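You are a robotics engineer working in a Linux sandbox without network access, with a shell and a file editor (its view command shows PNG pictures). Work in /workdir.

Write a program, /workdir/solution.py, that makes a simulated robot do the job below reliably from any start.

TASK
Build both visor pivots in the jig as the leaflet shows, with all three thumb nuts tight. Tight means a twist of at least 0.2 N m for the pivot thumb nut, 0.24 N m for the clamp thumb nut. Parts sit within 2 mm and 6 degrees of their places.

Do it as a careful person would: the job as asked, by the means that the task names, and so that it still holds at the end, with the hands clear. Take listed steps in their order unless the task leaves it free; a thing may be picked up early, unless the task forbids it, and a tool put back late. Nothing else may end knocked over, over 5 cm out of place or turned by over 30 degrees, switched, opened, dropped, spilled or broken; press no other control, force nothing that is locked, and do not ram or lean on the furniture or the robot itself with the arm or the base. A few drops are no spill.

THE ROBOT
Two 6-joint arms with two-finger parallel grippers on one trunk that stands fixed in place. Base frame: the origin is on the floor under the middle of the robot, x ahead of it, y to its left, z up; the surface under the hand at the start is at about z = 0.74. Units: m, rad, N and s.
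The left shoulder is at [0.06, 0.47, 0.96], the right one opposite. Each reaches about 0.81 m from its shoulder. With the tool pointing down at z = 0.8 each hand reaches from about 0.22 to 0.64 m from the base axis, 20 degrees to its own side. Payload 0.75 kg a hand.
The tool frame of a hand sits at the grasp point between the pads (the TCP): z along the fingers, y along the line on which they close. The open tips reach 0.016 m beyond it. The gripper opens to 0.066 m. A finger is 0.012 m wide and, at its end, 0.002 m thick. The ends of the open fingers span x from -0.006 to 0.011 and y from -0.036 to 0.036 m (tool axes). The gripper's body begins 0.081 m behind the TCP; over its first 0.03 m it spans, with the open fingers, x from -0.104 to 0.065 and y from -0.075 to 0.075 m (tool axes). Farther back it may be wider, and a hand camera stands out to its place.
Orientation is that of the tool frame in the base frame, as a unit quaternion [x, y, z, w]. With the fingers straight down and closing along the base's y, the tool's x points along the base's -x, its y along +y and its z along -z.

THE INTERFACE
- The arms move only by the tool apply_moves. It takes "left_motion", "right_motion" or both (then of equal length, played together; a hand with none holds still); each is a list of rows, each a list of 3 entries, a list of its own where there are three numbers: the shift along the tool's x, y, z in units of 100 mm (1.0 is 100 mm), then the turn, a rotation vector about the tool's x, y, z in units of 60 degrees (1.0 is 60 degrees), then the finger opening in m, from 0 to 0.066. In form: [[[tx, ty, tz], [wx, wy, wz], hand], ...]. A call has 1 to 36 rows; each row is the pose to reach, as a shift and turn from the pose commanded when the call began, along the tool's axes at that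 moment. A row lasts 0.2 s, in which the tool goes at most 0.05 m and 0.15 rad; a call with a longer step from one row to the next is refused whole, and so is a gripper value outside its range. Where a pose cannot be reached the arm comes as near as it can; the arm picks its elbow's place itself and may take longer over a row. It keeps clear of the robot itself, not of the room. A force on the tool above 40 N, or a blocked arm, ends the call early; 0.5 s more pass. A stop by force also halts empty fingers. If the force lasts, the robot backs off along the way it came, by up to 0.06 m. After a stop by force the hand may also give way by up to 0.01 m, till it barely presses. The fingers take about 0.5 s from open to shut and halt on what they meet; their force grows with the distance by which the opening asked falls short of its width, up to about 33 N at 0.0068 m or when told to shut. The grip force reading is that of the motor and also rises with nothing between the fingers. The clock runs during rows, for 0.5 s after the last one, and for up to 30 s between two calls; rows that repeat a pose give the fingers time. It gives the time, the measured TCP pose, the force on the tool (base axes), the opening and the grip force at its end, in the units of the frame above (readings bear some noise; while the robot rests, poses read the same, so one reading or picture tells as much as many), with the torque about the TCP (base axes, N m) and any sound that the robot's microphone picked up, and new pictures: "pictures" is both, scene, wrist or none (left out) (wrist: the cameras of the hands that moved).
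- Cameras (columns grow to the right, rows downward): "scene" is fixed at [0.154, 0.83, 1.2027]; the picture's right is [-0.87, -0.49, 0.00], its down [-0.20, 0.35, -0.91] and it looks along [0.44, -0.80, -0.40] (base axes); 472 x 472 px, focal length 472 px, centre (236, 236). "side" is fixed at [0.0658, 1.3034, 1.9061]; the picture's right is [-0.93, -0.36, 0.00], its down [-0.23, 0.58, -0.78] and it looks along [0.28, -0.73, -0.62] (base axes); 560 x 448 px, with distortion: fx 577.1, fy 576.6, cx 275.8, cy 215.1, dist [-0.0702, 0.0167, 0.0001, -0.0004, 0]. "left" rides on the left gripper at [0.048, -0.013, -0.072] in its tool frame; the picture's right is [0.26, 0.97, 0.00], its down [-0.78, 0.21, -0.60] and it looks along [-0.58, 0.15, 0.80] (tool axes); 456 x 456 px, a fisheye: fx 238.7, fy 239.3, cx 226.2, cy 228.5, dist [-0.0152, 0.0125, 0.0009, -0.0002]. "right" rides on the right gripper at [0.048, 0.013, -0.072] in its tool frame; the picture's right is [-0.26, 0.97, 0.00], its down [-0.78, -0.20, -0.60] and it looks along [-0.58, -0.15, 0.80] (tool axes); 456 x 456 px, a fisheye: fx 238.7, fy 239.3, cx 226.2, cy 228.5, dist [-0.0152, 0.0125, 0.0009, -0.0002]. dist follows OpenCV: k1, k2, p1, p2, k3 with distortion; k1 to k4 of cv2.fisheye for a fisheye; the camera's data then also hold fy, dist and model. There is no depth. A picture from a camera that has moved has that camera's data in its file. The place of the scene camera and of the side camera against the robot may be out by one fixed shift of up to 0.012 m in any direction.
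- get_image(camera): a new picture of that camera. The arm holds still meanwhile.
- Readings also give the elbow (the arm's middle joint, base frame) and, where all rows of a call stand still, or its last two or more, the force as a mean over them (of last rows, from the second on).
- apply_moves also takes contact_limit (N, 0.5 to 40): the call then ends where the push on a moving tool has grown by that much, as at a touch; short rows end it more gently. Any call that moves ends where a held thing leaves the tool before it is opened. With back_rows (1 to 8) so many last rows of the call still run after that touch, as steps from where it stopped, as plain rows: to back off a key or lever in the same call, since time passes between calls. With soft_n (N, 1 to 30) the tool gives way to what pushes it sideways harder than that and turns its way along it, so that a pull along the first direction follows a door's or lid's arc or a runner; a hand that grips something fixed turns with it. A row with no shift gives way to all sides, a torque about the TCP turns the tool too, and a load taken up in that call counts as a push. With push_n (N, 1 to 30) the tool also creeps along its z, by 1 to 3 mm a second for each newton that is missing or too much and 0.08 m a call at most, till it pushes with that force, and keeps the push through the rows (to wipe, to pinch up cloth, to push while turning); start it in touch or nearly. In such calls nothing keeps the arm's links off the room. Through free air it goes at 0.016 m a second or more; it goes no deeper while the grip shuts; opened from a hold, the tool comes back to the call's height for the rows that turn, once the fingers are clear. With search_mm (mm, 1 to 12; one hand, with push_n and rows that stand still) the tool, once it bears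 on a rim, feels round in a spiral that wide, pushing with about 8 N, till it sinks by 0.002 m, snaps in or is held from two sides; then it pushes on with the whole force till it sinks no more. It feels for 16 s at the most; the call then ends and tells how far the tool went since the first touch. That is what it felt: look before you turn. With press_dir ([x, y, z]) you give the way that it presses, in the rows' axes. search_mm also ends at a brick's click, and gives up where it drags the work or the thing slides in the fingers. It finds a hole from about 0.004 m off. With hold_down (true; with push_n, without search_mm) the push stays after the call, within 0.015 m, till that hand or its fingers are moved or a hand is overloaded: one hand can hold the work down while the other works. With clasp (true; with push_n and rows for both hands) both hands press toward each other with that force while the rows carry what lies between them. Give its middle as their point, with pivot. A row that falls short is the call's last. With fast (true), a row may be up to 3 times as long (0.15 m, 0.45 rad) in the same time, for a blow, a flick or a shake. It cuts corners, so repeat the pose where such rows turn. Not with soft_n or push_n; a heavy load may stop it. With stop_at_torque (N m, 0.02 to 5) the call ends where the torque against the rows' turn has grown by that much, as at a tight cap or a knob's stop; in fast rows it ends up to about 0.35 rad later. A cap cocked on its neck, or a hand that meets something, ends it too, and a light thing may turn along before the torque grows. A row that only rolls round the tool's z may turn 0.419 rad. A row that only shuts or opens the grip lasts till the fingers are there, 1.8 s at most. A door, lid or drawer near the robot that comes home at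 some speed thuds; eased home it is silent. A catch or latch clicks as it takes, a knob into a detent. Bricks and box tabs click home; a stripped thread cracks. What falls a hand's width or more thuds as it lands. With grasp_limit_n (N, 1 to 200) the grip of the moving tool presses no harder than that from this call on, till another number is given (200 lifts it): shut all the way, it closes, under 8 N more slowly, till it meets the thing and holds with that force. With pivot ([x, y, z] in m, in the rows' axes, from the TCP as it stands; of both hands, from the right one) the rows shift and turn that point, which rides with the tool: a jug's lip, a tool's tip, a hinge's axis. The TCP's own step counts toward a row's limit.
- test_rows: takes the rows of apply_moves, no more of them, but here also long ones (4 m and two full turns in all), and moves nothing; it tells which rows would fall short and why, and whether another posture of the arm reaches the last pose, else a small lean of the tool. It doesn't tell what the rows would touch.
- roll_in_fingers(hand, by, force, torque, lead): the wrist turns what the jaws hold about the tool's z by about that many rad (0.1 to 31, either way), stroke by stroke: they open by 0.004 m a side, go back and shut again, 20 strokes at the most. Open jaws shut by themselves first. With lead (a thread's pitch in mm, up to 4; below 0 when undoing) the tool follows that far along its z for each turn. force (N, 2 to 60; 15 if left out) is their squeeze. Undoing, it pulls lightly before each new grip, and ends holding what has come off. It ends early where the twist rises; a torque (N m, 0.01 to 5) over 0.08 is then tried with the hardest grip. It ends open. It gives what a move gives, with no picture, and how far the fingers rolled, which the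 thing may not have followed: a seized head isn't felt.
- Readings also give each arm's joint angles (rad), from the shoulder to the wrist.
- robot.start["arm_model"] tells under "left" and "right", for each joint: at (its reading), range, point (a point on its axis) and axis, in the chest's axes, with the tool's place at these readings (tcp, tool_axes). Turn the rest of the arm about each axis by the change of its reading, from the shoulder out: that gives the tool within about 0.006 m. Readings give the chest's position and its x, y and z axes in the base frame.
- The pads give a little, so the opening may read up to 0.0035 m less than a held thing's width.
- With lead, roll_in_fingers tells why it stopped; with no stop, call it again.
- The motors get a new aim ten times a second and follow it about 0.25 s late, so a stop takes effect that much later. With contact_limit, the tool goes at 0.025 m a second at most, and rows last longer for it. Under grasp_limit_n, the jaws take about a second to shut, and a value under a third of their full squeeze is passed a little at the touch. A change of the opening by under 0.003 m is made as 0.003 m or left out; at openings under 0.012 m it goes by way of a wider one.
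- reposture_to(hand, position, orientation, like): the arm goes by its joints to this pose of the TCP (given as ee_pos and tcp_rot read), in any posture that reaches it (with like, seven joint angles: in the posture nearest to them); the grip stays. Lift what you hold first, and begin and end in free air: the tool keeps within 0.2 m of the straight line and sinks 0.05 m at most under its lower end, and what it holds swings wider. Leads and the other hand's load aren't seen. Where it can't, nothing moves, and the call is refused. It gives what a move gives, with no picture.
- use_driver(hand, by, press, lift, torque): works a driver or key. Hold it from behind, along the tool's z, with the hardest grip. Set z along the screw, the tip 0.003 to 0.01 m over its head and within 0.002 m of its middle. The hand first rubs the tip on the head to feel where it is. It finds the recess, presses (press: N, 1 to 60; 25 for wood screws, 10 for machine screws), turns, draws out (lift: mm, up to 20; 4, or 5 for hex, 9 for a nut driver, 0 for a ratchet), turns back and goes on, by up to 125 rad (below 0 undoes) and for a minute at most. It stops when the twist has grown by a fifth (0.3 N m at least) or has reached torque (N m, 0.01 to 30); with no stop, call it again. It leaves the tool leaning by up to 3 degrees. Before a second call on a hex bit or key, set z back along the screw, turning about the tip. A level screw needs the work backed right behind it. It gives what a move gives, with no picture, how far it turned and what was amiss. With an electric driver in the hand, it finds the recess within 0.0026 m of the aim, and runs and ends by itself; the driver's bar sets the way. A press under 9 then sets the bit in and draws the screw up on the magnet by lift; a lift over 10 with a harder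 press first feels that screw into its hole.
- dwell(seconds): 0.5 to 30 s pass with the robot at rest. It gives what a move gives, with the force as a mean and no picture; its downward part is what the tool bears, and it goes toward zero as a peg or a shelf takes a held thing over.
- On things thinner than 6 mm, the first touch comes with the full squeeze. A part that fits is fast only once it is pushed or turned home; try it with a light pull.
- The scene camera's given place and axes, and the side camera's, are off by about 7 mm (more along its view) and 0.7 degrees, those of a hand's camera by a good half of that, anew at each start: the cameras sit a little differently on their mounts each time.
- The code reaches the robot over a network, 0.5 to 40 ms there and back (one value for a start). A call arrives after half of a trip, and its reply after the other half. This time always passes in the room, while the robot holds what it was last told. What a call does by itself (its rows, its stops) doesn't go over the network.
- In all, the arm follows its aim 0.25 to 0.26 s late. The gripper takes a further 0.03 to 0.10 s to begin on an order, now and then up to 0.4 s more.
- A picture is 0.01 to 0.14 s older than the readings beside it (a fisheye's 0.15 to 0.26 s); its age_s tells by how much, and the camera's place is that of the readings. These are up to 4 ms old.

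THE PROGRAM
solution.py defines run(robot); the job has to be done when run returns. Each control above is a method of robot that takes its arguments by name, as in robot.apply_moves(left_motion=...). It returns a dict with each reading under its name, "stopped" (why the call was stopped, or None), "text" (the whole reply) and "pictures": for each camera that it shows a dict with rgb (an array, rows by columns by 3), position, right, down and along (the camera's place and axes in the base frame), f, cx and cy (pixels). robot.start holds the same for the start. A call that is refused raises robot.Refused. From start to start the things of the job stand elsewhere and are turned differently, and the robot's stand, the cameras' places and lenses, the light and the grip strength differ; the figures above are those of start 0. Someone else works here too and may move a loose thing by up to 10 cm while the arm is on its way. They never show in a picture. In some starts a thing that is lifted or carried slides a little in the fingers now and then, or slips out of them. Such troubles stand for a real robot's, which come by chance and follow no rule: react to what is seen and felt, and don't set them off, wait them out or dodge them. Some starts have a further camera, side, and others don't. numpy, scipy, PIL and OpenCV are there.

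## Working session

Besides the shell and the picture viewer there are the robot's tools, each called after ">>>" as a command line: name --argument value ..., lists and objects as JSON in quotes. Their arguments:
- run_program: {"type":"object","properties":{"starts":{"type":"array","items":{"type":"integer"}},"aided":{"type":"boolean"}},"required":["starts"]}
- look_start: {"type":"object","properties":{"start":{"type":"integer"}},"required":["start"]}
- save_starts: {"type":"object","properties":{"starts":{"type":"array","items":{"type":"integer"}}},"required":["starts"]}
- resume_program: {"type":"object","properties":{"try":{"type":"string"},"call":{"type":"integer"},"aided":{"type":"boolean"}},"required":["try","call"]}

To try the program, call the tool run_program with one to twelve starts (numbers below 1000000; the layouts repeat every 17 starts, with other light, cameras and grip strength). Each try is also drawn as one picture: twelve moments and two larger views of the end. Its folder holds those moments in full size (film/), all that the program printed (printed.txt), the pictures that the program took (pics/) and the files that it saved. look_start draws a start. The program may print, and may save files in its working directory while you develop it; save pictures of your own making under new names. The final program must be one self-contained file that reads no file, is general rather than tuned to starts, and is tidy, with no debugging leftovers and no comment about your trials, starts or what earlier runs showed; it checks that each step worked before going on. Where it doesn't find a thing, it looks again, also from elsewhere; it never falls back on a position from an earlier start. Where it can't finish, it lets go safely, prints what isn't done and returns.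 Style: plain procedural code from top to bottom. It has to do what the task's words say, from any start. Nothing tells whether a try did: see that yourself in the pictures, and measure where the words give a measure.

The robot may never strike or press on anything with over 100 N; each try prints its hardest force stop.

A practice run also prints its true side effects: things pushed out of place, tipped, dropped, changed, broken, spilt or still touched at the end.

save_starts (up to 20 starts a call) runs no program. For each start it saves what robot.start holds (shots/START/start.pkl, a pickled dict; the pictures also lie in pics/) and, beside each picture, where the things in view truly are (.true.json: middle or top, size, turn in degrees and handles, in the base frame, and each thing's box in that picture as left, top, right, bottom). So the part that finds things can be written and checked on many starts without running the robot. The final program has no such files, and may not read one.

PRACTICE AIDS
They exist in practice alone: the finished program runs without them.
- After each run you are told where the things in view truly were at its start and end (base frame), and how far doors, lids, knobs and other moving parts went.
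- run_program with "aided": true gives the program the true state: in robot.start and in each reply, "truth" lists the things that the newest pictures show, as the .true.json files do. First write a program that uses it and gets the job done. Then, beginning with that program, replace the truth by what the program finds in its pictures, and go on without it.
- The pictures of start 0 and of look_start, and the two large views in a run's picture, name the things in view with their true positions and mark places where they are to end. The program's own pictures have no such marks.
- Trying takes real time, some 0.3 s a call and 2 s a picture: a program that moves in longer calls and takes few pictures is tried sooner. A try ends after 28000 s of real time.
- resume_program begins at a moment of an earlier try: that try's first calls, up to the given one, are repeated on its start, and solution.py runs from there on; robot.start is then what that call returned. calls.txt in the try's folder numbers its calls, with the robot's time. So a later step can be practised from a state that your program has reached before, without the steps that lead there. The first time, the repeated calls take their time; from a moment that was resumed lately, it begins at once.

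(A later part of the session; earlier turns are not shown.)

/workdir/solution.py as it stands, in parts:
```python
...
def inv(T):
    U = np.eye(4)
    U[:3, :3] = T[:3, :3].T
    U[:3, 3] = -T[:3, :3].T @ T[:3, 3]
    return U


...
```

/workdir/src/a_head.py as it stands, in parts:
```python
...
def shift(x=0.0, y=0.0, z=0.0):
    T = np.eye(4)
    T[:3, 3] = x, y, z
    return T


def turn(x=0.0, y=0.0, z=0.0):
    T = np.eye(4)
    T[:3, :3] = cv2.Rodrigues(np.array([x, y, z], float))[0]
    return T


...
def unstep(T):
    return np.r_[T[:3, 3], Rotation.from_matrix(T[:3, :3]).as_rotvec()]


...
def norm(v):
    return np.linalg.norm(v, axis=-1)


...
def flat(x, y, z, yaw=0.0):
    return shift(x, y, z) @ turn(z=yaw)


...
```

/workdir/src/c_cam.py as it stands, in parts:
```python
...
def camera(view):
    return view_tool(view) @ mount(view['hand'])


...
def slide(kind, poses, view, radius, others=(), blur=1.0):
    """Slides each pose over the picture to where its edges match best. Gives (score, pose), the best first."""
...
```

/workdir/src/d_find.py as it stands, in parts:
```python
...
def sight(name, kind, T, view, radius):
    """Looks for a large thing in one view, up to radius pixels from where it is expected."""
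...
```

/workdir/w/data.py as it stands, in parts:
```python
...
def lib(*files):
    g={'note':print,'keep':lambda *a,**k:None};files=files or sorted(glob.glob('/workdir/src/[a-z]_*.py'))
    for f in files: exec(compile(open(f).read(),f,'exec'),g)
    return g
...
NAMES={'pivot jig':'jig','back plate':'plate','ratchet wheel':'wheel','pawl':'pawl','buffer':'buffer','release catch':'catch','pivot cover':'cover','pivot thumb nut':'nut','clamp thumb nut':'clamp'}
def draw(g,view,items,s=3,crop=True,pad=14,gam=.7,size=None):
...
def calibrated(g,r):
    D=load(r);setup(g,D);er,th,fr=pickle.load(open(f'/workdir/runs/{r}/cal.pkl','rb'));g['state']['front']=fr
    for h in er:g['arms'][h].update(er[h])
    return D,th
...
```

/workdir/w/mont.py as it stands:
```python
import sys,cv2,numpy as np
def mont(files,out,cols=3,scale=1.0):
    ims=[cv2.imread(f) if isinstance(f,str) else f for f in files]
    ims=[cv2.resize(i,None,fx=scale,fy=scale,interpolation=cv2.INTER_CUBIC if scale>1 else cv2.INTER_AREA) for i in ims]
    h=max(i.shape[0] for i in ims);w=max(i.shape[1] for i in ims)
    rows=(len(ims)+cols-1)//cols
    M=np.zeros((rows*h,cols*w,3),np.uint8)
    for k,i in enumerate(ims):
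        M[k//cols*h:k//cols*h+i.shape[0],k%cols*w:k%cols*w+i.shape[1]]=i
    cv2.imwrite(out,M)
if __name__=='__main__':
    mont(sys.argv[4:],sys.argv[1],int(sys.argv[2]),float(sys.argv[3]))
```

```bash
cd /workdir && cat src/d_find.py w/data.py w/x_data.py w/t_cal.py w/t_res.py
```

```text
# ---------------------------------------------------------------- the table from above

BOARDS_APART = 610.0


def from_above(view, xs, ys, z):
    """A view redrawn on the level z (rows along x, columns along y), and how well each cell is seen (0 to 1)."""
    C = camera(prepare(view))
    points = np.stack(list(np.meshgrid(xs, ys, indexing='ij')) + [np.full((len(xs), len(ys)), z)], -1)
    pixels = project(view, apply(inv(C), points))
    steep = (C[2, 3] - z) / norm(points - C[:3, 3])
    seen = cv2.erode(is_free(view, pixels).astype(np.uint8), np.ones((5, 5))) * ((steep - 0.45) / 0.35).clip(0, 1)
    return sample(view['sharp'], pixels), seen.astype(np.float32)


def outline_match(kind, grain, cell, yaw=0.0):
    """How well the edges of a shape's top match a grain image from above, for each place of its origin."""
    rows = SHAPES[kind]['edges']
    rows = rows[(rows[:, 11] > 0.5) & (abs(rows[:, 2] - SHAPES[kind]['height']) < 0.1)]
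    places, along = (apply(turn(z=yaw), rows[:, k:k + 3]) for k in (0, 3))
    half = int(abs(places[:, :2]).max() / cell) + 2
    kernel = np.zeros((2 * half + 1, 2 * half + 1, 2), np.float32)
    wanted = np.c_[along[:, 0] ** 2 - along[:, 1] ** 2, -2 * along[:, 0] * along[:, 1]]
    np.add.at(kernel, tuple(np.round(places[:, :2] / cell + half).astype(int).T), wanted * rows[:, 12:13])
    return sum(cv2.filter2D(grain[..., k], -1, kernel[..., k], borderType=cv2.BORDER_CONSTANT)
               for k in (0, 1)) / rows[:, 12].sum()


def find_fixtures(views):
    """Rough poses of the jig and of the two boards to either side of it."""
    xs, ys, cell = np.arange(200, 740, 2.5), np.arange(-560, 700, 2.5), 2.5
    grain, weight = 0, 0.3
    for view in views:
        image, seen = from_above(view, xs, ys, TABLE + 10)
        grain, weight = grain + edge_grain(image) * seen[..., None], weight + seen[..., None]
    grain = cv2.GaussianBlur((grain / weight).astype(np.float32), (0, 0), 1.5)

    def best(kind, yaws, image, allowed):
        scores = np.array([outline_match(kind, image, cell, yaw) for yaw in np.radians(yaws)]) * allowed
        k, i, j = np.unravel_index(scores.argmax(), scores.shape)
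        return flat(xs[i], ys[j], TABLE, np.radians(yaws[k]))

    def near(values, middle, half):
        return abs(values - middle) < half

    slants = np.arange(-21, 22, 3)
    middle = best('board', slants, grain, near(xs, 450, 130)[:, None] & (ys > 170))[1, 3] - BOARDS_APART / 2
    across = grain[:, near(ys, middle, 160), 0]
    state['front'] = xs[(np.percentile(-across, 30, axis=1) * (xs < 340)).argmax()]
    inner = grain * near(xs, state['front'] + 185, 170)[:, None, None]
    things = {hand: best('board', slants, inner, near(xs, state['front'] + 175, 65)[:, None]
                         & near(ys, middle + side * BOARDS_APART / 2, 45)) for hand, side in zip(HANDS, (1, -1))}
    things['jig'] = best('jig', np.arange(0, 180, 3), grain,
                         near(xs, state['front'] + 230, 140)[:, None] & near(ys, middle, 150))
    return things


# ---------------------------------------------------------------- calibration

def find_mount(hand, views):
    """Sets the camera's place on the hand by the fingertips, which stand still in all its views."""
    mean = np.mean([view['rgb'] for view in views], 0).astype(np.float32)
    view = dict(views[0], q=None, sharp=mean, grain=edge_grain(mean), free=np.ones(mean.shape[:2], bool))
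    line = range(-16, 17, 4)
    starts = slide('fingers', [shift(x, y, z) for x in line for y in line for z in line], view, 6, blur=2)[:12]
    result = max((fit('fingers', start, [view], [8, 8, 8, 0.004, 0.004, 0.004], prior=np.eye(4), reaches=(5, 3, 2, 2))
                  for _, start in starts), key=lambda r: r['score'])
    note('mount', hand, unstep(result['pose']) * [1, 1, 1, 1e3, 1e3, 1e3], round(result['score'], 2))  #D
    if result['score'] < 0.6:
        raise Trouble('the %s camera does not show the fingertips' % hand)
    arms[hand]['mount'] = inv(result['pose']) @ arms[hand]['mount']


def sighting(name, view, result):
    """A fitted pose as a measurement between camera and thing, weighted with the arm's own scatter."""
    U = inv(result['pose']) @ camera(view)
    carry = np.block([[U[:3, :3], np.cross(U[:3, 3], U[:3, :3].T).T], [np.zeros((3, 3)), U[:3, :3]]])
    scatter = carry @ np.diag([0.35] * 3 + [0.0015] * 3) ** 2 @ carry.T
    firmness = result['information'] @ np.linalg.inv(np.eye(6) + scatter @ result['information'])
    values, vectors = np.linalg.eigh((firmness + firmness.T) / 2)
    return dict(name=name, hand=view['hand'], q=view['q'], U=U, weight=(vectors * np.sqrt(values.clip(0))).T)


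def adjust(sightings, things):
    """Finds the errors of both arms, and the poses of things that lie flat, that explain all sightings."""
    names = list(things)
    usual = np.tile([0.04] * 6 + [0.5] * 3 + [0.005] * 3, 2)

    def placed(x):
        return {name: things[name] @ flat(d[0], d[1], 0, d[2]) for name, d in zip(names, x[24:].reshape(-1, 3))}

    def misses(x, poses, s):
        errors = x[12 * HANDS.index(s['hand']):][:12]
        C = forward(s['hand'], s['q'] + errors[:6]) @ mount(s['hand'], errors)
        return s['weight'] @ pose_gap(s['U'] @ inv(C) @ poses[s['name']], np.eye(4))

    x = np.r_[arms['left']['errors'], arms['right']['errors'], np.zeros(3 * len(names))]
    scale = np.r_[usual, [50, 50, 0.2] * len(names)]
    for tolerance in (30, 8, 4, 3):
        trials = [x + 1e-4 * d for d in np.diag(scale)]
        poses, moved = placed(x), [placed(t) for t in trials]
        H, g = np.eye(len(x)), x / scale
        for s in sightings:
            used = np.r_[12 * HANDS.index(s['hand']) + np.arange(12), 24 + 3 * names.index(s['name']) + np.arange(3)]
            r = misses(x, poses, s)
            J = np.transpose([misses(trials[k], moved[k], s) - r for k in used]) / 1e-4
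            s['miss'] = norm(r)
            trust = 1 / (1 + (s['miss'] / tolerance) ** 2)
            H[np.ix_(used, used)] += trust * J.T @ J
            g[used] += trust * J.T @ r
        x = x - scale * np.linalg.solve(H, g)
    arms['left']['errors'], arms['right']['errors'] = x[:12], x[12:24]
    things.update(placed(x))


def sight(name, kind, T, view, radius):
    """Looks for a large thing in one view, up to radius pixels from where it is expected."""
    rows = visible_edges(kind, T, prepare(view))
    if is_free(view, in_picture(rows, view, inv(camera(view)) @ T)[0]).mean() < 0.45 \
            or norm(camera(view)[:3, 3] - T[:3, 3]) > 340:
        return []
    starts = [T]
    if radius:
        starts = [T @ turn(z=a) for a in np.array([-1, 0, 1]) * radius / 600]
        T = slide(kind, starts, view, radius, blur=1 + radius / 18)[0][1]
        starts = [T @ shift(x, 0, z) for x in (-radius / 3, 0, radius / 3) for z in (-radius / 4, 0, radius / 4)]
        starts = [pose for _, pose in slide(kind, starts, view, 6, blur=2)[:4]]
    results = [fit(kind, start, [view], [12, 12, 12, 0.05, 0.05, 0.05], reaches=(5, 3, 2, 1.5)[0 if radius else 1:])
               for start in starts]
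    result = max(results, key=lambda r: r['score'])
    return [dict(sighting(name, view, result), score=result['score'])] if result['score'] > 0.3 else []


def calibrate(views, things):
    """Learns the arms' and cameras' errors from views of the jig and the boards, and corrects their poses."""
    for radius in (36, 10, 0):
        sightings = [s for view in views for name, T in things.items()
                     for s in sight(name, 'jig' if name == 'jig' else 'board', T, view, radius)]
        adjust(sightings, things)
    note('calibration', len(sightings), np.array([s['miss'] for s in sightings]))  #D
    for hand in HANDS:  #D
        note(hand, arms[hand]['errors'] * np.repeat([1e3, 1e3, 1, 1e3], 3))  #D
    return sightings
import pickle,cv2,numpy as np,glob,sys
sys.path.insert(0,'/workdir/w')
from mont import mont
def load(run):
    D=pickle.load(open(f'/workdir/runs/{run}/log.pkl','rb'))
    for e in D['log']: e['view']['rgb']=cv2.imdecode(e['view'].pop('png'),1)
    return D
def lib(*files):
    g={'note':print,'keep':lambda *a,**k:None};files=files or sorted(glob.glob('/workdir/src/[a-z]_*.py'))
    for f in files: exec(compile(open(f).read(),f,'exec'),g)
    return g
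np.set_printoptions(suppress=True,precision=1,linewidth=220)
NAMES={'pivot jig':'jig','back plate':'plate','ratchet wheel':'wheel','pawl':'pawl','buffer':'buffer','release catch':'catch','pivot cover':'cover','pivot thumb nut':'nut','clamp thumb nut':'clamp'}
def draw(g,view,items,s=3,crop=True,pad=14,gam=.7,size=None):
    U=[]
    for kind,T in items:
        rows=g['visible_edges'](kind,T,view,[i for i in items if i[1] is not T]);u=g['project'](view,g['apply'](g['inv'](g['camera'](view))@T,rows[:,:3]));U.append(u)
    u=np.concatenate(U) if U else np.zeros((0,2))
    a,b=(np.maximum(U[0].min(0)-pad,0).astype(int),np.minimum(U[0].max(0)+pad,455).astype(int)) if crop else (np.zeros(2,int),np.array([456,456]))
    if (b-a).min()<5: a,b=np.zeros(2,int),np.array([456,456])
    if size: s=size/(b-a).max()
    im=cv2.resize(view['rgb'][a[1]:b[1],a[0]:b[0],::-1],None,fx=s,fy=s,interpolation=cv2.INTER_CUBIC);im=((im/255.)**gam*255).astype(np.uint8)
    fr=g['is_free'](g['prepare'](view),u)
    for p,f in zip((u-a+.5)*s-.5,fr): cv2.circle(im,(int(round(p[0])),int(round(p[1]))),1 if s>3.5 else 0,(255,0,255) if f else (0,255,0),-1)
    return im
def setup(g,D):
    g['state'].clear();g['arms'].clear()
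    for h in ('left','right'): g['set_up_arm'](h,D['start'])
def truths(D):
    T={}
    for L in [D['start'].get('truth')]+[e['truth'] for e in D['log']]:
        for t in L or []:
            if not any(n==t['name'] and np.linalg.norm(np.array(c)-t['centre'])<.01 for n,c in T): T[t['name'],tuple(t['centre'])]=t
    return list(T.values())
def calibrated(g,r):
    D=load(r);setup(g,D);er,th,fr=pickle.load(open(f'/workdir/runs/{r}/cal.pkl','rb'));g['state']['front']=fr
    for h in er:g['arms'][h].update(er[h])
    return D,th
RUNS=[r.split('/')[-1] for r in sorted(glob.glob('/workdir/runs/00[78]_*'))]


def truth_list():
    return list(state['truth'].values())


def run(robot):
    state.update(robot=robot, reply=robot.start, truth={})
    for t in robot.start['truth']: state['truth'][t['name'], round(t['centre'][1], 2)] = t
    for hand in HANDS:
        set_up_arm(hand, robot.start)
    rng = np.random.default_rng(int(abs(robot.start['left_ee_pos'][0]) * 1e4))
    park('right')
    for hand, side in (('left', 1), ('right', -1)):
        ys = (530, 320, 110) if side > 0 else (-430, -230, -30)
        for k, y in enumerate(ys):
            for x in ((330, 500) if k % 2 == 0 else (500, 330)):
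                keep('survey', look_from(hand, within_reach(hand, shift(x, y, 900) @ DOWN)))
        keep('high', look_from(hand, within_reach(hand, shift(480, 50 + 70 * side, 990) @ DOWN)))
        jig = [t for t in truth_list() if t['name'] == 'pivot jig'][0]
        c = np.array(jig['centre']) * 1000
        c[2] = 756
        out = unit((c - arms[hand]['shoulder']) * [1, 1, 0]); az = np.arctan2(out[1], out[0])
        for spin, lean, roll, dist in ((0, .0, 0, 130), (-1.2, .5, .3, 100), (-2.4, .3, -.3, 140), (0, .7, 0, 80), (1.2, .5, -.35, 100), (2.4, .3, .3, 140)):
            for extra in np.arange(0, 1, .05):
                T = shift(*c) @ turn(z=az) @ turn(y=-lean - extra) @ turn(x=roll) @ turn(z=spin) @ DOWN @ shift(-10, 0, -dist)
                if posture(hand, T) is not None and stretch(hand, T) < REACH - 8: break
            else:
                note('no view', spin); continue
            keep('jig', look_from(hand, T), goal=T)
            note('jig view', pose_gap(T, tool(hand)) * [1, 1, 1, 1e3, 1e3, 1e3])
        done = []
        for t in sorted(truth_list(), key=lambda t: t['centre'][0]):
            c = np.array(t['centre']) * 1000
            if t['name'] == 'pivot jig' or 'board' in t['name'] or (c[1] - 1000 * jig['centre'][1]) * side < 0 or any(norm(c - d) < 10 for d in done): continue
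            done.append(c)
            for k in range(20):
                spin = rng.uniform(-np.pi, np.pi) if c[0] < 480 else np.pi + rng.uniform(-1.2, 1.2)
                T = within_reach(hand, flat(c[0], c[1], 748, spin) @ DOWN)
                if c[0] > 540: T = shift(*T[:3, 3]) @ turn(y=-.25) @ shift(*-T[:3, 3]) @ T
                T = T @ shift(0, 0, -75)
                if posture(hand, T) is not None: break
            else:
                note('no view', t['name']); continue
            keep(t['name'], look_from(hand, T), goal=T, thing=t)
            note(t['name'], pose_gap(T, tool(hand)) * [1, 1, 1, 1e3, 1e3, 1e3])
        park(hand)
        note(arms[hand]['lag'] * 1000)
import sys,time;sys.path.insert(0,'w')
from data import *
g=lib();g['note']=lambda *a:None
for r in sys.argv[1:]:
    D=load(r[5:]);setup(g,D);TT=truths(D)
    jig=[t for t in TT if t['name']=='pivot jig'][0];J=g['flat'](*np.array(jig['centre'][:2])*1e3,740,np.radians(jig['yaw']))
    M=[]
    for h in ('left','right'):
        g['note']=lambda *a:M.extend(a[2:]);g['find_mount'](h,[e['view'] for e in D['log'] if e['tag']=='survey' and e['view']['hand']==h]);g['note']=lambda *a:None
    t0=time.time();th=g['find_fixtures']([e['view'] for e in D['log'] if e['tag'] in('survey','high')]);t1=time.time()
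    f=lambda T:np.r_[T[:2,3],np.degrees(g['yaw_of'](T))]
    def err(T): d=f(T)-f(J);d[2]=(d[2]+90)%180-90;return d
    e0=err(th['jig'])
    S=g['calibrate']([e['view'] for e in D['log'] if e['tag'] in('survey','high','jig')],th)
    m=np.array([s['miss'] for s in S])
    print(r[5:],'jig',e0,err(th['jig']),'front',g['state']['front'],'L',f(th['left']),'R',f(th['right']),'n',len(S),sum(s['name']!='jig' for s in S),'miss',np.median(m).round(1),(m>5).sum(),'t %.1f %.1f'%(t1-t0,time.time()-t1))
    print('      ',M[0][:3],M[1],M[2][:3],M[3],*[(g['arms'][h]['errors']*np.repeat([1e3,1e3,1,1e3],3))[[1,2,6,7,8]] for h in ('left','right')])
    pickle.dump(({h:{k:g['arms'][h][k] for k in('errors','mount')} for h in ('left','right')},th,g['state']['front']),open(r+'/cal.pkl','wb'))
import sys,time;sys.path.insert(0,'w')
from data import *
g=lib();G=type('G',(),g);g['note']=lambda *a:None
for r in sys.argv[1:]:
    D,th=calibrated(g,r)
    for e in D['log']:
        if e['tag'] not in('survey','high','jig'):continue
        v=e['view']
        for n,T in th.items():
            for s in G.sight(n,'jig' if n=='jig' else 'board',T,v,0):
                P=G.camera(v)@G.inv(s['U']);d=G.unstep(G.inv(T)@P)
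                print(r[4:],v['hand'][0],e['tag'][:3],n,'%.2f'%s['score'],d*[1,1,1,1e3,1e3,1e3],'%.1f'%G.norm(s['weight']@d),v['q'])
```

View /workdir/start0/pics/000_scene.png

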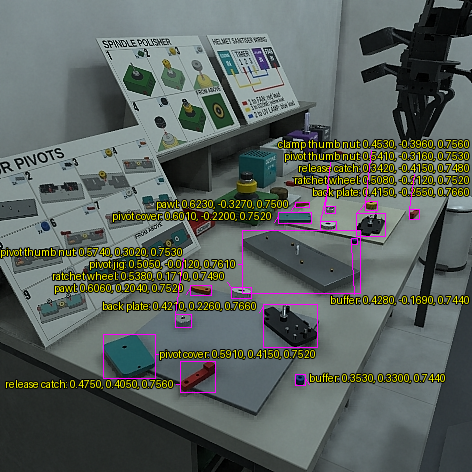

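```bash
cd /workdir && ls w/ runs/ runs/008_start19 && cat w/mont.py w/tab.py && python w/tab.py | head -40
```

```text
runs/:
002_start0
003_start0
003_start1
004_start16
004_start6
005_start16
006_start16
007_start0
007_start1
008_start19
008_start20
008_start21
008_start22
008_start24
008_start25
008_start26
008_start27
008_start29
008_start30
008_start31
008_start32

runs/008_start19:
cal.pkl
calls.txt
dbg.txt
film
film.png
log.pkl
pics
printed.txt
solution.py

w/:
a.png
an1.py
an2.py
b.png
ba1.py
base.py
cal1.py
cam.py
data.py
dims1.py
dims2.py
dims3.py
dims4.py
edge0.py
fing.pkl
jigfit.pkl
kin.py
leaf.py
look.py
mont.py
o1.txt
o2.txt
platefit.pkl
runs
show.py
sr.py
t_b.py
t_cal.py
t_fing.py
t_fing2.py
t_res.py
tab.py
w
x_data.py
z2.py
z3.py
z4.py
zoom.py
import sys,cv2,numpy as np
def mont(files,out,cols=3,scale=1.0):
    ims=[cv2.imread(f) if isinstance(f,str) else f for f in files]
    ims=[cv2.resize(i,None,fx=scale,fy=scale,interpolation=cv2.INTER_CUBIC if scale>1 else cv2.INTER_AREA) for i in ims]
    h=max(i.shape[0] for i in ims);w=max(i.shape[1] for i in ims)
    rows=(len(ims)+cols-1)//cols
    M=np.zeros((rows*h,cols*w,3),np.uint8)
    for k,i in enumerate(ims):
        M[k//cols*h:k//cols*h+i.shape[0],k%cols*w:k%cols*w+i.shape[1]]=i
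    cv2.imwrite(out,M)
if __name__=='__main__':
    mont(sys.argv[4:],sys.argv[1],int(sys.argv[2]),float(sys.argv[3]))
import json,glob,pickle
for s in range(17):
    T={}
    for f in glob.glob(f'shots/{s}/pics/*.true.json'):
        for t in json.load(open(f))['things']:
            T[(t['name'],tuple(t['centre']))]=t
    d=pickle.load(open(f'shots/{s}/start.pkl','rb'))
    print('---',s,len(T),d['left_ee_pos'],d['right_ee_pos'],d['arm_model']['left']['point'][1],d['chest position'])
    print(' | '.join(f"{t['name'].replace('pivot ','')[:7]} {t['centre'][0]:.3f},{t['centre'][1]:.3f},{t['foot_top_z'][0]:.3f} y{t['yaw']:.0f}"+(f" T{t['tilt']}" if t['tilt'] else '') for k,t in sorted(T.items())))
    if s==0: print({t['name']:t['size'] for t in T.values()})
--- 0 16 [0.2815, 0.0704, 1.0583] [0.3531, -0.224, 0.9904] [0.06, 0.47, 0.0] [0.0, 0.0, 0.9599]
back pl 0.415,-0.255,0.748 y-88 | back pl 0.421,0.226,0.748 y151 | buffer 0.353,0.330,0.740 y-162 | buffer 0.428,-0.169,0.740 y65 | clamp t 0.453,-0.396,0.748 y-89 | pawl 0.606,0.204,0.748 y-171 | pawl 0.623,-0.327,0.740 y-1 T17 | cover 0.591,0.415,0.748 y154 | cover 0.601,-0.220,0.748 y-154 | jig 0.505,-0.012,0.740 y-24 | thumb n 0.541,-0.316,0.748 y155 | thumb n 0.574,0.302,0.748 y87 | ratchet 0.508,-0.212,0.748 y160 | ratchet 0.538,0.171,0.740 y94 T16 | release 0.342,-0.415,0.740 y85 | release 0.475,0.405,0.748 y-106
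{'pivot jig': [0.26, 0.1, 0.043], 'back plate': [0.104, 0.055, 0.037], 'ratchet wheel': [0.037, 0.037, 0.009], 'pawl': [0.04, 0.012, 0.009], 'buffer': [0.013, 0.012, 0.009], 'release catch': [0.056, 0.012, 0.016], 'pivot cover': [0.084, 0.055, 0.008], 'pivot thumb nut': [0.026, 0.026, 0.011], 'clamp thumb nut': [0.032, 0.032, 0.016]}
--- 1 16 [0.2841, 0.0585, 1.0558] [0.2609, -0.1272, 1.0791] [0.06, 0.47, 0.0] [0.0001, -0.0, 0.96]
back pl 0.354,-0.375,0.748 y42 | back pl 0.371,0.209,0.748 y89 | buffer 0.293,0.338,0.740 y39 | buffer 0.552,-0.422,0.748 y-33 | clamp t 0.471,-0.426,0.748 y46 | pawl 0.441,-0.355,0.748 y-95 | pawl 0.455,0.374,0.748 y-73 | cover 0.515,-0.304,0.748 y-93 | cover 0.586,0.359,0.739 y-83 T12 | jig 0.476,-0.048,0.740 y134 | thumb n 0.374,-0.289,0.748 y-162 | thumb n 0.583,0.125,0.740 y44 | ratchet 0.295,0.154,0.740 y95 | ratchet 0.325,-0.274,0.748 y-3 | release 0.304,-0.215,0.740 y-103 | release 0.496,0.191,0.748 y96
--- 2 16 [0.3833, 0.294, 1.0715] [0.3482, -0.0625, 0.9776] [0.06, 0.47, 0.0] [-0.0, -0.0, 0.9601]
back pl 0.333,0.404,0.748 y9 | back pl 0.337,-0.093,0.748 y-87 | buffer 0.478,-0.268,0.748 y78 | buffer 0.588,0.392,0.740 y-140 | clamp t 0.439,-0.025,0.738 y-8 T28 | pawl 0.379,-0.190,0.748 y25 | pawl 0.406,0.516,0.748 y139 | cover 0.455,0.434,0.748 y-68 | cover 0.530,-0.100,0.748 y-91 | jig 0.481,0.202,0.740 y-156 | thumb n 0.531,-0.190,0.748 y-89 | thumb n 0.571,0.489,0.737 y117 T29 | ratchet 0.307,-0.198,0.740 y93 | ratchet 0.544,0.578,0.737 y143 T25 | release 0.318,0.542,0.748 y-55 | release 0.353,-0.254,0.748 y-32
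--- 3 16 [0.3739, 0.1885, 1.0262] [0.3387, -0.1025, 1.0293] [0.06, 0.47, 0.0] [0.0, 0.0002, 0.9602]
back pl 0.339,-0.173,0.748 y142 | back pl 0.349,0.329,0.748 y98 | buffer 0.419,-0.326,0.748 y-177 | buffer 0.465,0.459,0.748 y54 | clamp t 0.485,-0.127,0.738 y-16 T21 | pawl 0.331,0.457,0.748 y121 | pawl 0.578,-0.287,0.740 y66 T21 | cover 0.489,-0.286,0.748 y43 | cover 0.539,0.284,0.748 y56 | jig 0.546,-0.005,0.740 y0 | thumb n 0.383,-0.287,0.748 y174 | thumb n 0.435,0.222,0.748 y-5 | ratchet 0.427,0.266,0.748 y92 | ratchet 0.496,-0.186,0.748 y-99 | release 0.300,-0.378,0.740 y123 | release 0.402,0.465,0.740 y32 T22
--- 4 16 [0.3889, 0.1532, 0.9576] [0.3105, -0.1715, 1.0693] [0.06, 0.47, 0.0] [0.0001, -0.0001, 0.96]
back pl 0.360,-0.275,0.739 y113 T13 | back pl 0.425,0.263,0.748 y90 | buffer 0.408,-0.436,0.740 y69 | buffer 0.417,0.400,0.748 y76 | clamp t 0.550,-0.390,0.748 y-87 | pawl 0.433,-0.212,0.748 y-5 | pawl 0.607,0.313,0.748 y130 | cover 0.565,-0.230,0.748 y-85 | cover 0.616,0.176,0.740 y69 T8 | jig 0.507,0.035,0.740 y-13 | thumb n 0.446,-0.310,0.748 y-172 | thumb n 0.543,0.381,0.748 y-74 | ratchet 0.499,-0.310,0.748 y157 | ratchet 0.505,0.213,0.748 y88 | release 0.367,0.364,0.740 y-126 T16 | release 0.474,-0.411,0.748 y175
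--- 5 16 [0.3387, 0.1017, 1.033] [0.4437, -0.259, 0.9877] [0.06, 0.47, 0.0] [-0.0001, -0.0, 0.9601]
back pl 0.325,0.203,0.748 y-144 | back pl 0.365,-0.305,0.748 y-88 | buffer 0.300,-0.391,0.740 y-99 | buffer 0.322,0.328,0.748 y171 | clamp t 0.304,-0.295,0.739 y9 T20 | pawl 0.421,0.235,0.748 y109 | pawl 0.561,-0.392,0.748 y-54 | cover 0.520,-0.305,0.748 y-92 | cover 0.549,0.168,0.748 y-139 | jig 0.531,-0.032,0.740 y-84 | thumb n 0.353,0.388,0.740 y-111 | thumb n 0.382,-0.394,0.748 y99 | ratchet 0.445,-0.280,0.748 y-90 | ratchet 0.494,0.369,0.737 y128 T26 | release 0.389,-0.484,0.740 y-19 T22 | release 0.498,0.285,0.748 y74
--- 6 16 [0.3279, 0.1349, 1.0606] [0.3707, -0.1941, 1.0237] [0.06, 0.47, 0.0] [0.0001, -0.0001, 0.9599]
back pl 0.365,-0.205,0.748 y-88 | back pl 0.418,0.337,0.748 y176 | buffer 0.370,-0.116,0.740 y-137 | buffer 0.396,0.451,0.748 y11 | clamp t 0.459,-0.322,0.748 y-33 | pawl 0.311,0.240,0.740 y-1 T13 | pawl 0.446,-0.257,0.748 y-94 | cover 0.514,-0.173,0.748 y79 | cover 0.546,0.255,0.748 y76 | jig 0.460,0.050,0.740 y-90 | thumb n 0.422,0.217,0.737 y-42 T23 | thumb n 0.520,-0.295,0.748 y-90 | ratchet 0.445,-0.180,0.748 y-90 | ratchet 0.522,0.462,0.748 y76 | release 0.391,-0.297,0.748 y-49 | release 0.567,0.378,0.740 y-20 T16
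--- 7 16 [0.3316, 0.1246, 1.0339] [0.3223, -0.1472, 1.035] [0.06, 0.47, 0.0] [0.0, -0.0001, 0.9599]
back pl 0.316,-0.227,0.748 y-89 | back pl 0.440,0.474,0.748 y-122 | buffer 0.306,-0.342,0.740 y126 | buffer 0.346,0.482,0.748 y-116 | clamp t 0.588,-0.335,0.738 y34 T14 | pawl 0.293,0.242,0.740 y122 | pawl 0.392,-0.298,0.748 y147 | cover 0.542,-0.213,0.748 y145 | cover 0.557,0.288,0.748 y178 | jig 0.464,0.109,0.740 y149 | thumb n 0.400,0.387,0.748 y78 | thumb n 0.463,-0.178,0.748 y92 | ratchet 0.381,-0.251,0.748 y-1 | ratchet 0.565,0.457,0.748 y-79 | release 0.434,-0.358,0.748 y103 | release 0.585,0.341,0.740 y6 T12
--- 8 16 [0.3343, 0.1181, 1.0361] [0.3232, -0.1445, 1.0087] [0.06, 0.47, 0.0] [0.0001, 0.0002, 0.9601]
back pl 0.382,0.187,0.748 y170 | back pl 0.396,-0.219,0.748 y83 | buffer 0.454,-0.419,0.748 y163 | buffer 0.637,0.355,0.740 y-24 | clamp t 0.622,-0.366,0.740 y-55 | pawl 0.350,0.343,0.738 y-68 T37 | pawl 0.554,-0.290,0.748 y-21 | cover 0.577,-0.213,0.748 y94 | cover 0.625,0.183,0.740 y98 T10 | jig 0.510,0.000,0.740 y-90 | thumb n 0.472,0.383,0.748 y3 | thumb n 0.551,-0.348,0.748 y-90 | ratchet 0.497,-0.218,0.748 y-121 | ratchet 0.577,0.286,0.748 y-143 | release 0.418,-0.361,0.748 y49 | release 0.532,0.383,0.748 y87
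--- 9 16 [0.4222, 0.2651, 1.0015] [0.3363, -0.1104, 1.0214] [0.06, 0.47, 0.0] [0.0001, -0.0001, 0.9601]
back pl 0.345,-0.116,0.748 y156 | back pl 0.453,0.326,0.748 y-166 | buffer 0.304,0.328,0.740 y-81 | buffer 0.476,-0.340,0.740 y121 | clamp t 0.433,-0.344,0.740 y104 | pawl 0.315,0.294,0.748 y-18 | pawl 0.465,-0.237,0.748 y46 | cover 0.534,-0.135,0.748 y90 | cover 0.583,0.403,0.740 y-91 T10 | jig 0.460,0.118,0.740 y-126 | thumb n 0.311,0.370,0.736 y122 T43 | thumb n 0.537,-0.222,0.748 y-17 | ratchet 0.383,-0.217,0.748 y156 | ratchet 0.490,0.521,0.748 y121 | release 0.298,-0.208,0.740 y89 | release 0.303,0.442,0.740 y-154 T12
--- 10 16 [0.3612, 0.2116, 1.0558] [0.2843, -0.0566, 1.0678] [0.06, 0.47, 0.0] [0.0001, -0.0, 0.9602]
back pl 0.342,0.511,0.748 y-54 | back pl 0.386,-0.082,0.748 y84 | buffer 0.358,0.370,0.748 y128 | buffer 0.543,-0.272,0.748 y2 | clamp t 0.557,-0.025,0.739 y-101 T23 | pawl 0.334,0.324,0.740 y167 T90 | pawl 0.376,-0.195,0.748 y101 | cover 0.479,0.328,0.739 y-145 T9 | cover 0.557,-0.191,0.748 y-159 | jig 0.420,0.074,0.740 y176 | thumb n 0.312,-0.190,0.738 y168 T32 | thumb n 0.570,0.562,0.740 y-154 | ratchet 0.449,-0.077,0.748 y-91 | ratchet 0.589,0.460,0.740 y20 | release 0.309,-0.293,0.740 y47 T10 | release 0.457,0.582,0.748 y-132
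--- 11 16 [0.345, 0.2368, 1.0436] [0.3387, -0.1027, 1.0217] [0.06, 0.47, 0.0] [-0.0, 0.0, 0.96]
back pl 0.379,-0.083,0.748 y-126 | back pl 0.381,0.355,0.748 y-106 | buffer 0.528,0.526,0.748 y96 | buffer 0.538,-0.028,0.740 y-79 | clamp t 0.528,-0.257,0.748 y-106 | pawl 0.341,0.504,0.740 y92 | pawl 0.469,-0.168,0.748 y166 | cover 0.562,-0.106,0.748 y-91 | cover 0.596,0.450,0.748 y168 | jig 0.513,0.084,0.740 y-163 | thumb n 0.522,0.574,0.748 y86 | thumb n 0.563,-0.196,0.748 y-89 | ratchet 0.474,-0.073,0.748 y-124 | ratchet 0.611,0.544,0.748 y-41 | release 0.376,-0.222,0.748 y115 | release 0.489,0.401,0.748 y30
--- 12 16 [0.2886, 0.0291, 1.0434] [0.3574, -0.2177, 1.0574] [0.06, 0.47, 0.0] [-0.0002, -0.0, 0.96]
back pl 0.318,-0.301,0.748 y139 | back pl 0.349,0.137,0.748 y175 | buffer 0.290,0.252,0.740 y-89 | buffer 0.319,-0.216,0.740 y-165 | clamp t 0.320,-0.464,0.748 y38 | pawl 0.313,-0.391,0.748 y5 | pawl 0.547,0.388,0.740 y151 | cover 0.511,0.298,0.748 y-91 | cover 0.537,-0.319,0.748 y-94 | jig 0.428,-0.132,0.740 y175 | thumb n 0.411,0.316,0.748 y37 | thumb n 0.419,-0.378,0.748 y-46 | ratchet 0.296,0.205,0.740 y10 | ratchet 0.420,-0.289,0.748 y-92 | release 0.415,-0.440,0.748 y-5 | release 0.460,0.265,0.748 y85
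--- 13 16 [0.3712, 0.1933, 1.0037] [0.3328, -0.1199, 1.0292] [0.06, 0.47, 0.0] [-0.0001, -0.0001, 0.96]
back pl 0.288,0.293,0.748 y-107 | back pl 0.314,-0.169,0.748 y-94 | buffer 0.319,-0.332,0.748 y73 | buffer 0.517,0.266,0.740 y40 | clamp t 0.386,-0.345,0.748 y51 | pawl 0.289,0.448,0.748 y-177 | pawl 0.508,-0.151,0.748 y-156 | cover 0.466,-0.249,0.748 y60 | cover 0.524,0.441,0.740 y-160 T8 | jig 0.425,0.089,0.740 y158 | thumb n 0.289,-0.247,0.748 y-94 | thumb n 0.307,0.394,0.748 y-178 | ratchet 0.277,0.520,0.748 y-173 | ratchet 0.396,-0.152,0.748 y-96 | release 0.255,-0.342,0.740 y83 T13 | release 0.387,0.434,0.748 y-9
--- 14 16 [0.3517, 0.2269, 1.0418] [0.3337, -0.1169, 0.979] [0.06, 0.47, 0.0] [0.0, 0.0002, 0.9602]
back pl 0.356,0.385,0.748 y-135 | back pl 0.397,-0.161,0.748 y-166 | buffer 0.414,0.603,0.740 y157 T180 | buffer 0.519,-0.241,0.748 y87 | clamp t 0.475,-0.287,0.737 y-65 T24 | pawl 0.566,-0.192,0.740 y-87 | pawl 0.586,0.517,0.740 y3 | cover 0.497,-0.109,0.748 y-93 | cover 0.520,0.405,0.748 y88 | jig 0.473,0.122,0.740 y119 | thumb n 0.496,-0.199,0.748 y-91 | thumb n 0.587,0.468,0.740 y-147 | ratchet 0.423,-0.083,0.748 y-91 | ratchet 0.427,0.505,0.748 y-177 | release 0.304,-0.251,0.748 y37 | release 0.487,0.322,0.740 y-174
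--- 15 16 [0.2779, 0.0842, 1.0605] [0.2662, -0.1151, 1.0834] [0.06, 0.47, 0.0] [-0.0001, 0.0, 0.9599]
back pl 0.327,-0.204,0.748 y-102 | back pl 0.432,0.376,0.748 y-46 | buffer 0.330,-0.386,0.740 y28 | buffer 0.428,0.216,0.740 y70 | clamp t 0.508,-0.375,0.748 y-15 | pawl 0.392,0.283,0.748 y-136 | pawl 0.395,-0.272,0.748 y-18 | cover 0.505,0.244,0.739 y-167 T12 | cover 0.534,-0.192,0.748 y-12 | jig 0.484,0.027,0.740 y5 | thumb n 0.368,0.463,0.748 y-173 | thumb n 0.523,-0.298,0.748 y41 | ratchet 0.449,-0.176,0.748 y-105 | ratchet 0.580,0.421,0.740 y58 | release 0.311,0.483,0.748 y135 | release 0.409,-0.397,0.740 y78
--- 16 16 [0.3374, 0.1072, 1.0354] [0.359, -0.2152, 1.0283] [0.06, 0.47, 0.0] [0.0, 0.0001, 0.96]
back pl 0.333,-0.175,0.748 y122 | back pl 0.340,0.279,0.748 y-103 | buffer 0.432,0.216,0.740 y36 | buffer 0.477,-0.387,0.740 y29 | clamp t 0.320,-0.387,0.738 y-19 T19 | pawl 0.365,-0.270,0.748 y-89 | pawl 0.420,0.280,0.748 y-65 | cover 0.542,0.315,0.748 y60 | cover 0.571,-0.300,0.739 y-79 T13 | jig 0.460,0.050,0.740 y-90 | thumb n 0.401,-0.284,0.748 y177 | thumb n 0.462,0.374,0.748 y96 | ratchet 0.445,-0.180,0.748 y-90 | ratchet 0.485,0.471,0.748 y36 | release 0.342,0.465,0.748 y-102 | release 0.367,-0.330,0.748 y0
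```

```bash
cd /workdir && export OMP_NUM_THREADS=1 OPENBLAS_NUM_THREADS=1 && cat > w/t_ov.py <<'E'
import sys,time;sys.path.insert(0,'w')
from data import *
g=lib();G=type('G',(),g);g['note']=lambda *a:None
out=[]
for r in sys.argv[1:]:
    D,th=calibrated(g,r)
    for e in D['log']:
        if e['tag'] not in('jig',):continue
        v=e['view']
        for s in G.sight('jig','jig',th['jig'],v,0):
            P=G.camera(v)@G.inv(s['U']);d=G.unstep(G.inv(th['jig'])@P);m=G.norm(s['weight']@d)
            out.append((m,r,d*[1,1,1,1e3,1e3,1e3],s['score'],draw(g,v,[('jig',P)],size=760)))
out.sort(key=lambda o:-o[0])
for o in out[:4]:print(o[:4])
mont([o[4] for o in out[:4]],'w/a.png',2)
E
python w/t_ov.py 008_start19 008_start21 008_start25
```

```text
(np.float64(9.256463288535027), '008_start25', array([  0.5,   1.4,  -1.3, -18.5, -29.7,  -2.5]), np.float64(0.6652598214662173))
(np.float64(8.40873380868555), '008_start21', array([-0.4,  1.2, -1.4,  7.3, 24.3, -2.1]), np.float64(0.7686079626003856))
(np.float64(7.830224453327329), '008_start25', array([ -0.7,   0.9,  -1.2, -31.7,  12.3,   1.8]), np.float64(0.7422808340729634))
(np.float64(6.362890904529109), '008_start19', array([ 1.1,  1.6,  1.6,  9.8, -0.3,  7.3]), np.float64(0.8111131734661569))
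```

View /workdir/w/a.png

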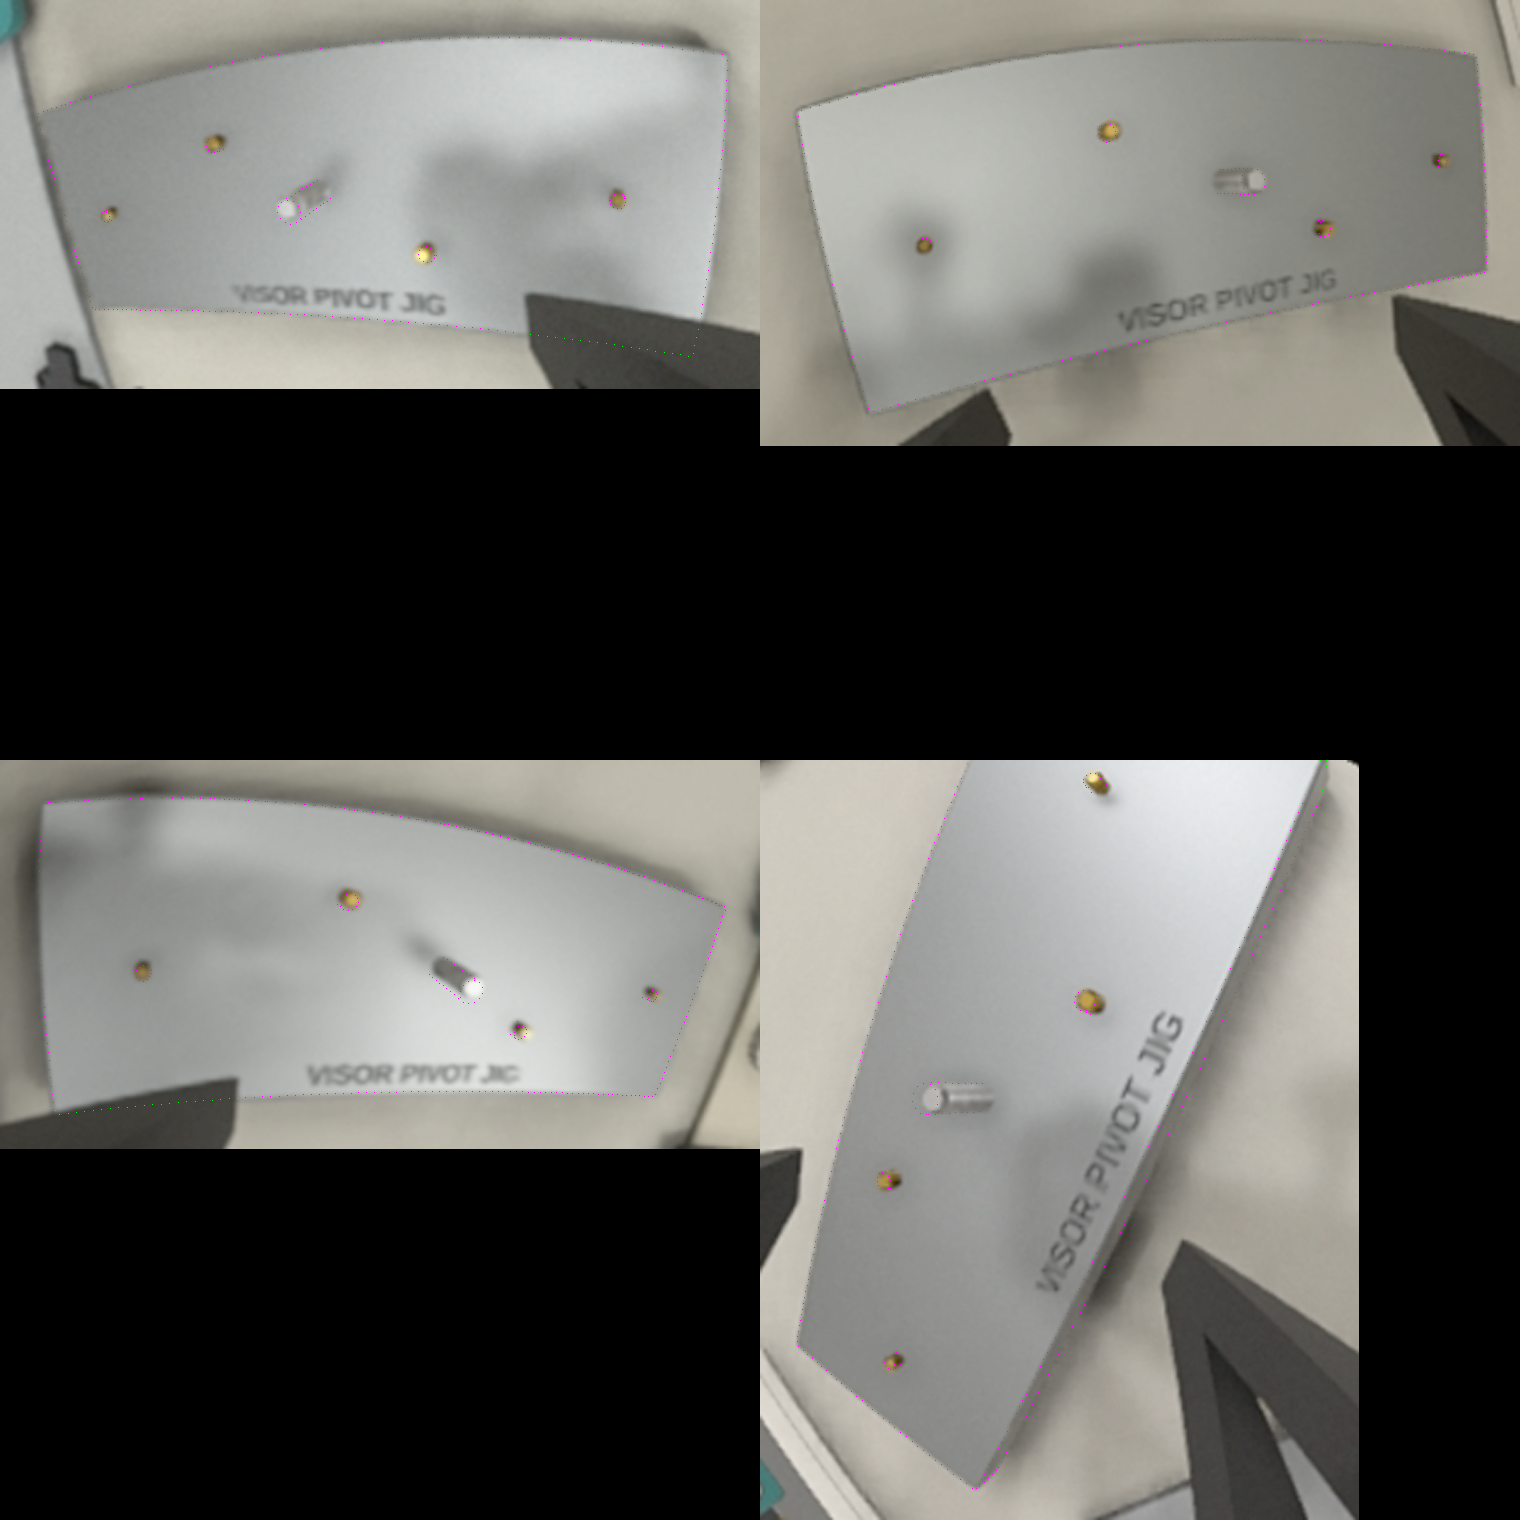

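```bash
cd /workdir && export OMP_NUM_THREADS=1 OPENBLAS_NUM_THREADS=1 && cat > w/t_part.py <<'E'
import sys,time;sys.path.insert(0,'w')
from data import *
g=lib();G=type('G',(),g);g['note']=lambda *a:None
out=[]
OFF=dict(plate=8,cover=18,pawl=-13.3,catch=20)
for r in sys.argv[2:]:
    D,th=calibrated(g,r)
    for e in D['log']:
        if 'thing' not in e:continue
        v=e['view'];t=e['thing'];k=NAMES[t['name']]
        if k not in sys.argv[1].split(',') or t['tilt']: continue
        T=G.flat(t['centre'][0]*1e3,t['centre'][1]*1e3,t['foot_top_z'][0]*1e3,np.radians(t['yaw']))@G.shift(-OFF.get(k,0))
        S=G.slide(k,[T@G.turn(z=a) for a in (0,np.pi)],v,30,blur=1.5)[0][1]
        f=G.fit(k,S,[v],[8,8,8,.01,.01,.1])
        d=G.unstep(G.inv(T)@f['pose'])
        print(r[4:],k,d*[1,1,1,1e3,1e3,1e3],'%.2f %.2f'%(f['score'],f['seen']))
        out.append(draw(g,v,[(k,f['pose'])],size=250,pad=8))
mont(out[:30],'w/a.png',6)
E
python w/t_part.py plate,cover,pawl,catch,buffer,wheel,nut,clamp 008_start19 008_start21 
```

```text
start19 catch [-2.3  3.2 -2.3 15.7 12.8 17.7] 0.85 1.00
start19 plate [  2.7   2.8  -0.7   9.3 -10.7   2.7] 0.81 1.00
start19 pawl [  1.8  -3.9  -3.4 -19.4  -1.   -2.3] 0.81 1.00
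start19 cover [-3.2  2.9 -0.1 13.8 17.5  6.5] 0.80 1.00
start19 buffer [   -5.1    -2.8     0.6   -51.4   -27.1 -3139.2] 0.90 1.00
start19 wheel [  1.1  -6.6  -0.1 -43.2  -7.   -4.4] 0.69 1.00
start19 plate [-1.3  6.6 -0.8 33.  11.1  2.1] 0.81 1.00
start19 catch [  6.3   5.3  -1.2  33.5 -36.5  16.7] 0.78 1.00
start19 pawl [  6.5  -0.8  -1.6  -6.8 -39.3  -3.8] 0.88 1.00
start19 buffer [  5.2  -7.2   2.3 -43.8 -25.2  16.7] 0.90 1.00
start19 cover [-1.2  5.  -1.  25.7  1.5 -1.1] 0.86 1.00
start19 nut [  -2.     4.6   -9.2   -1.3  -67.7 3132.3] 0.58 1.00Traceback (most recent call last):
  File "/workdir/w/t_part.py", line 10, in <module>
    v=e['view'];t=e['thing'];k=NAMES[t['name']]
                               ~~~~~^^^^^^^^^^^
KeyError: 'red lead'
```

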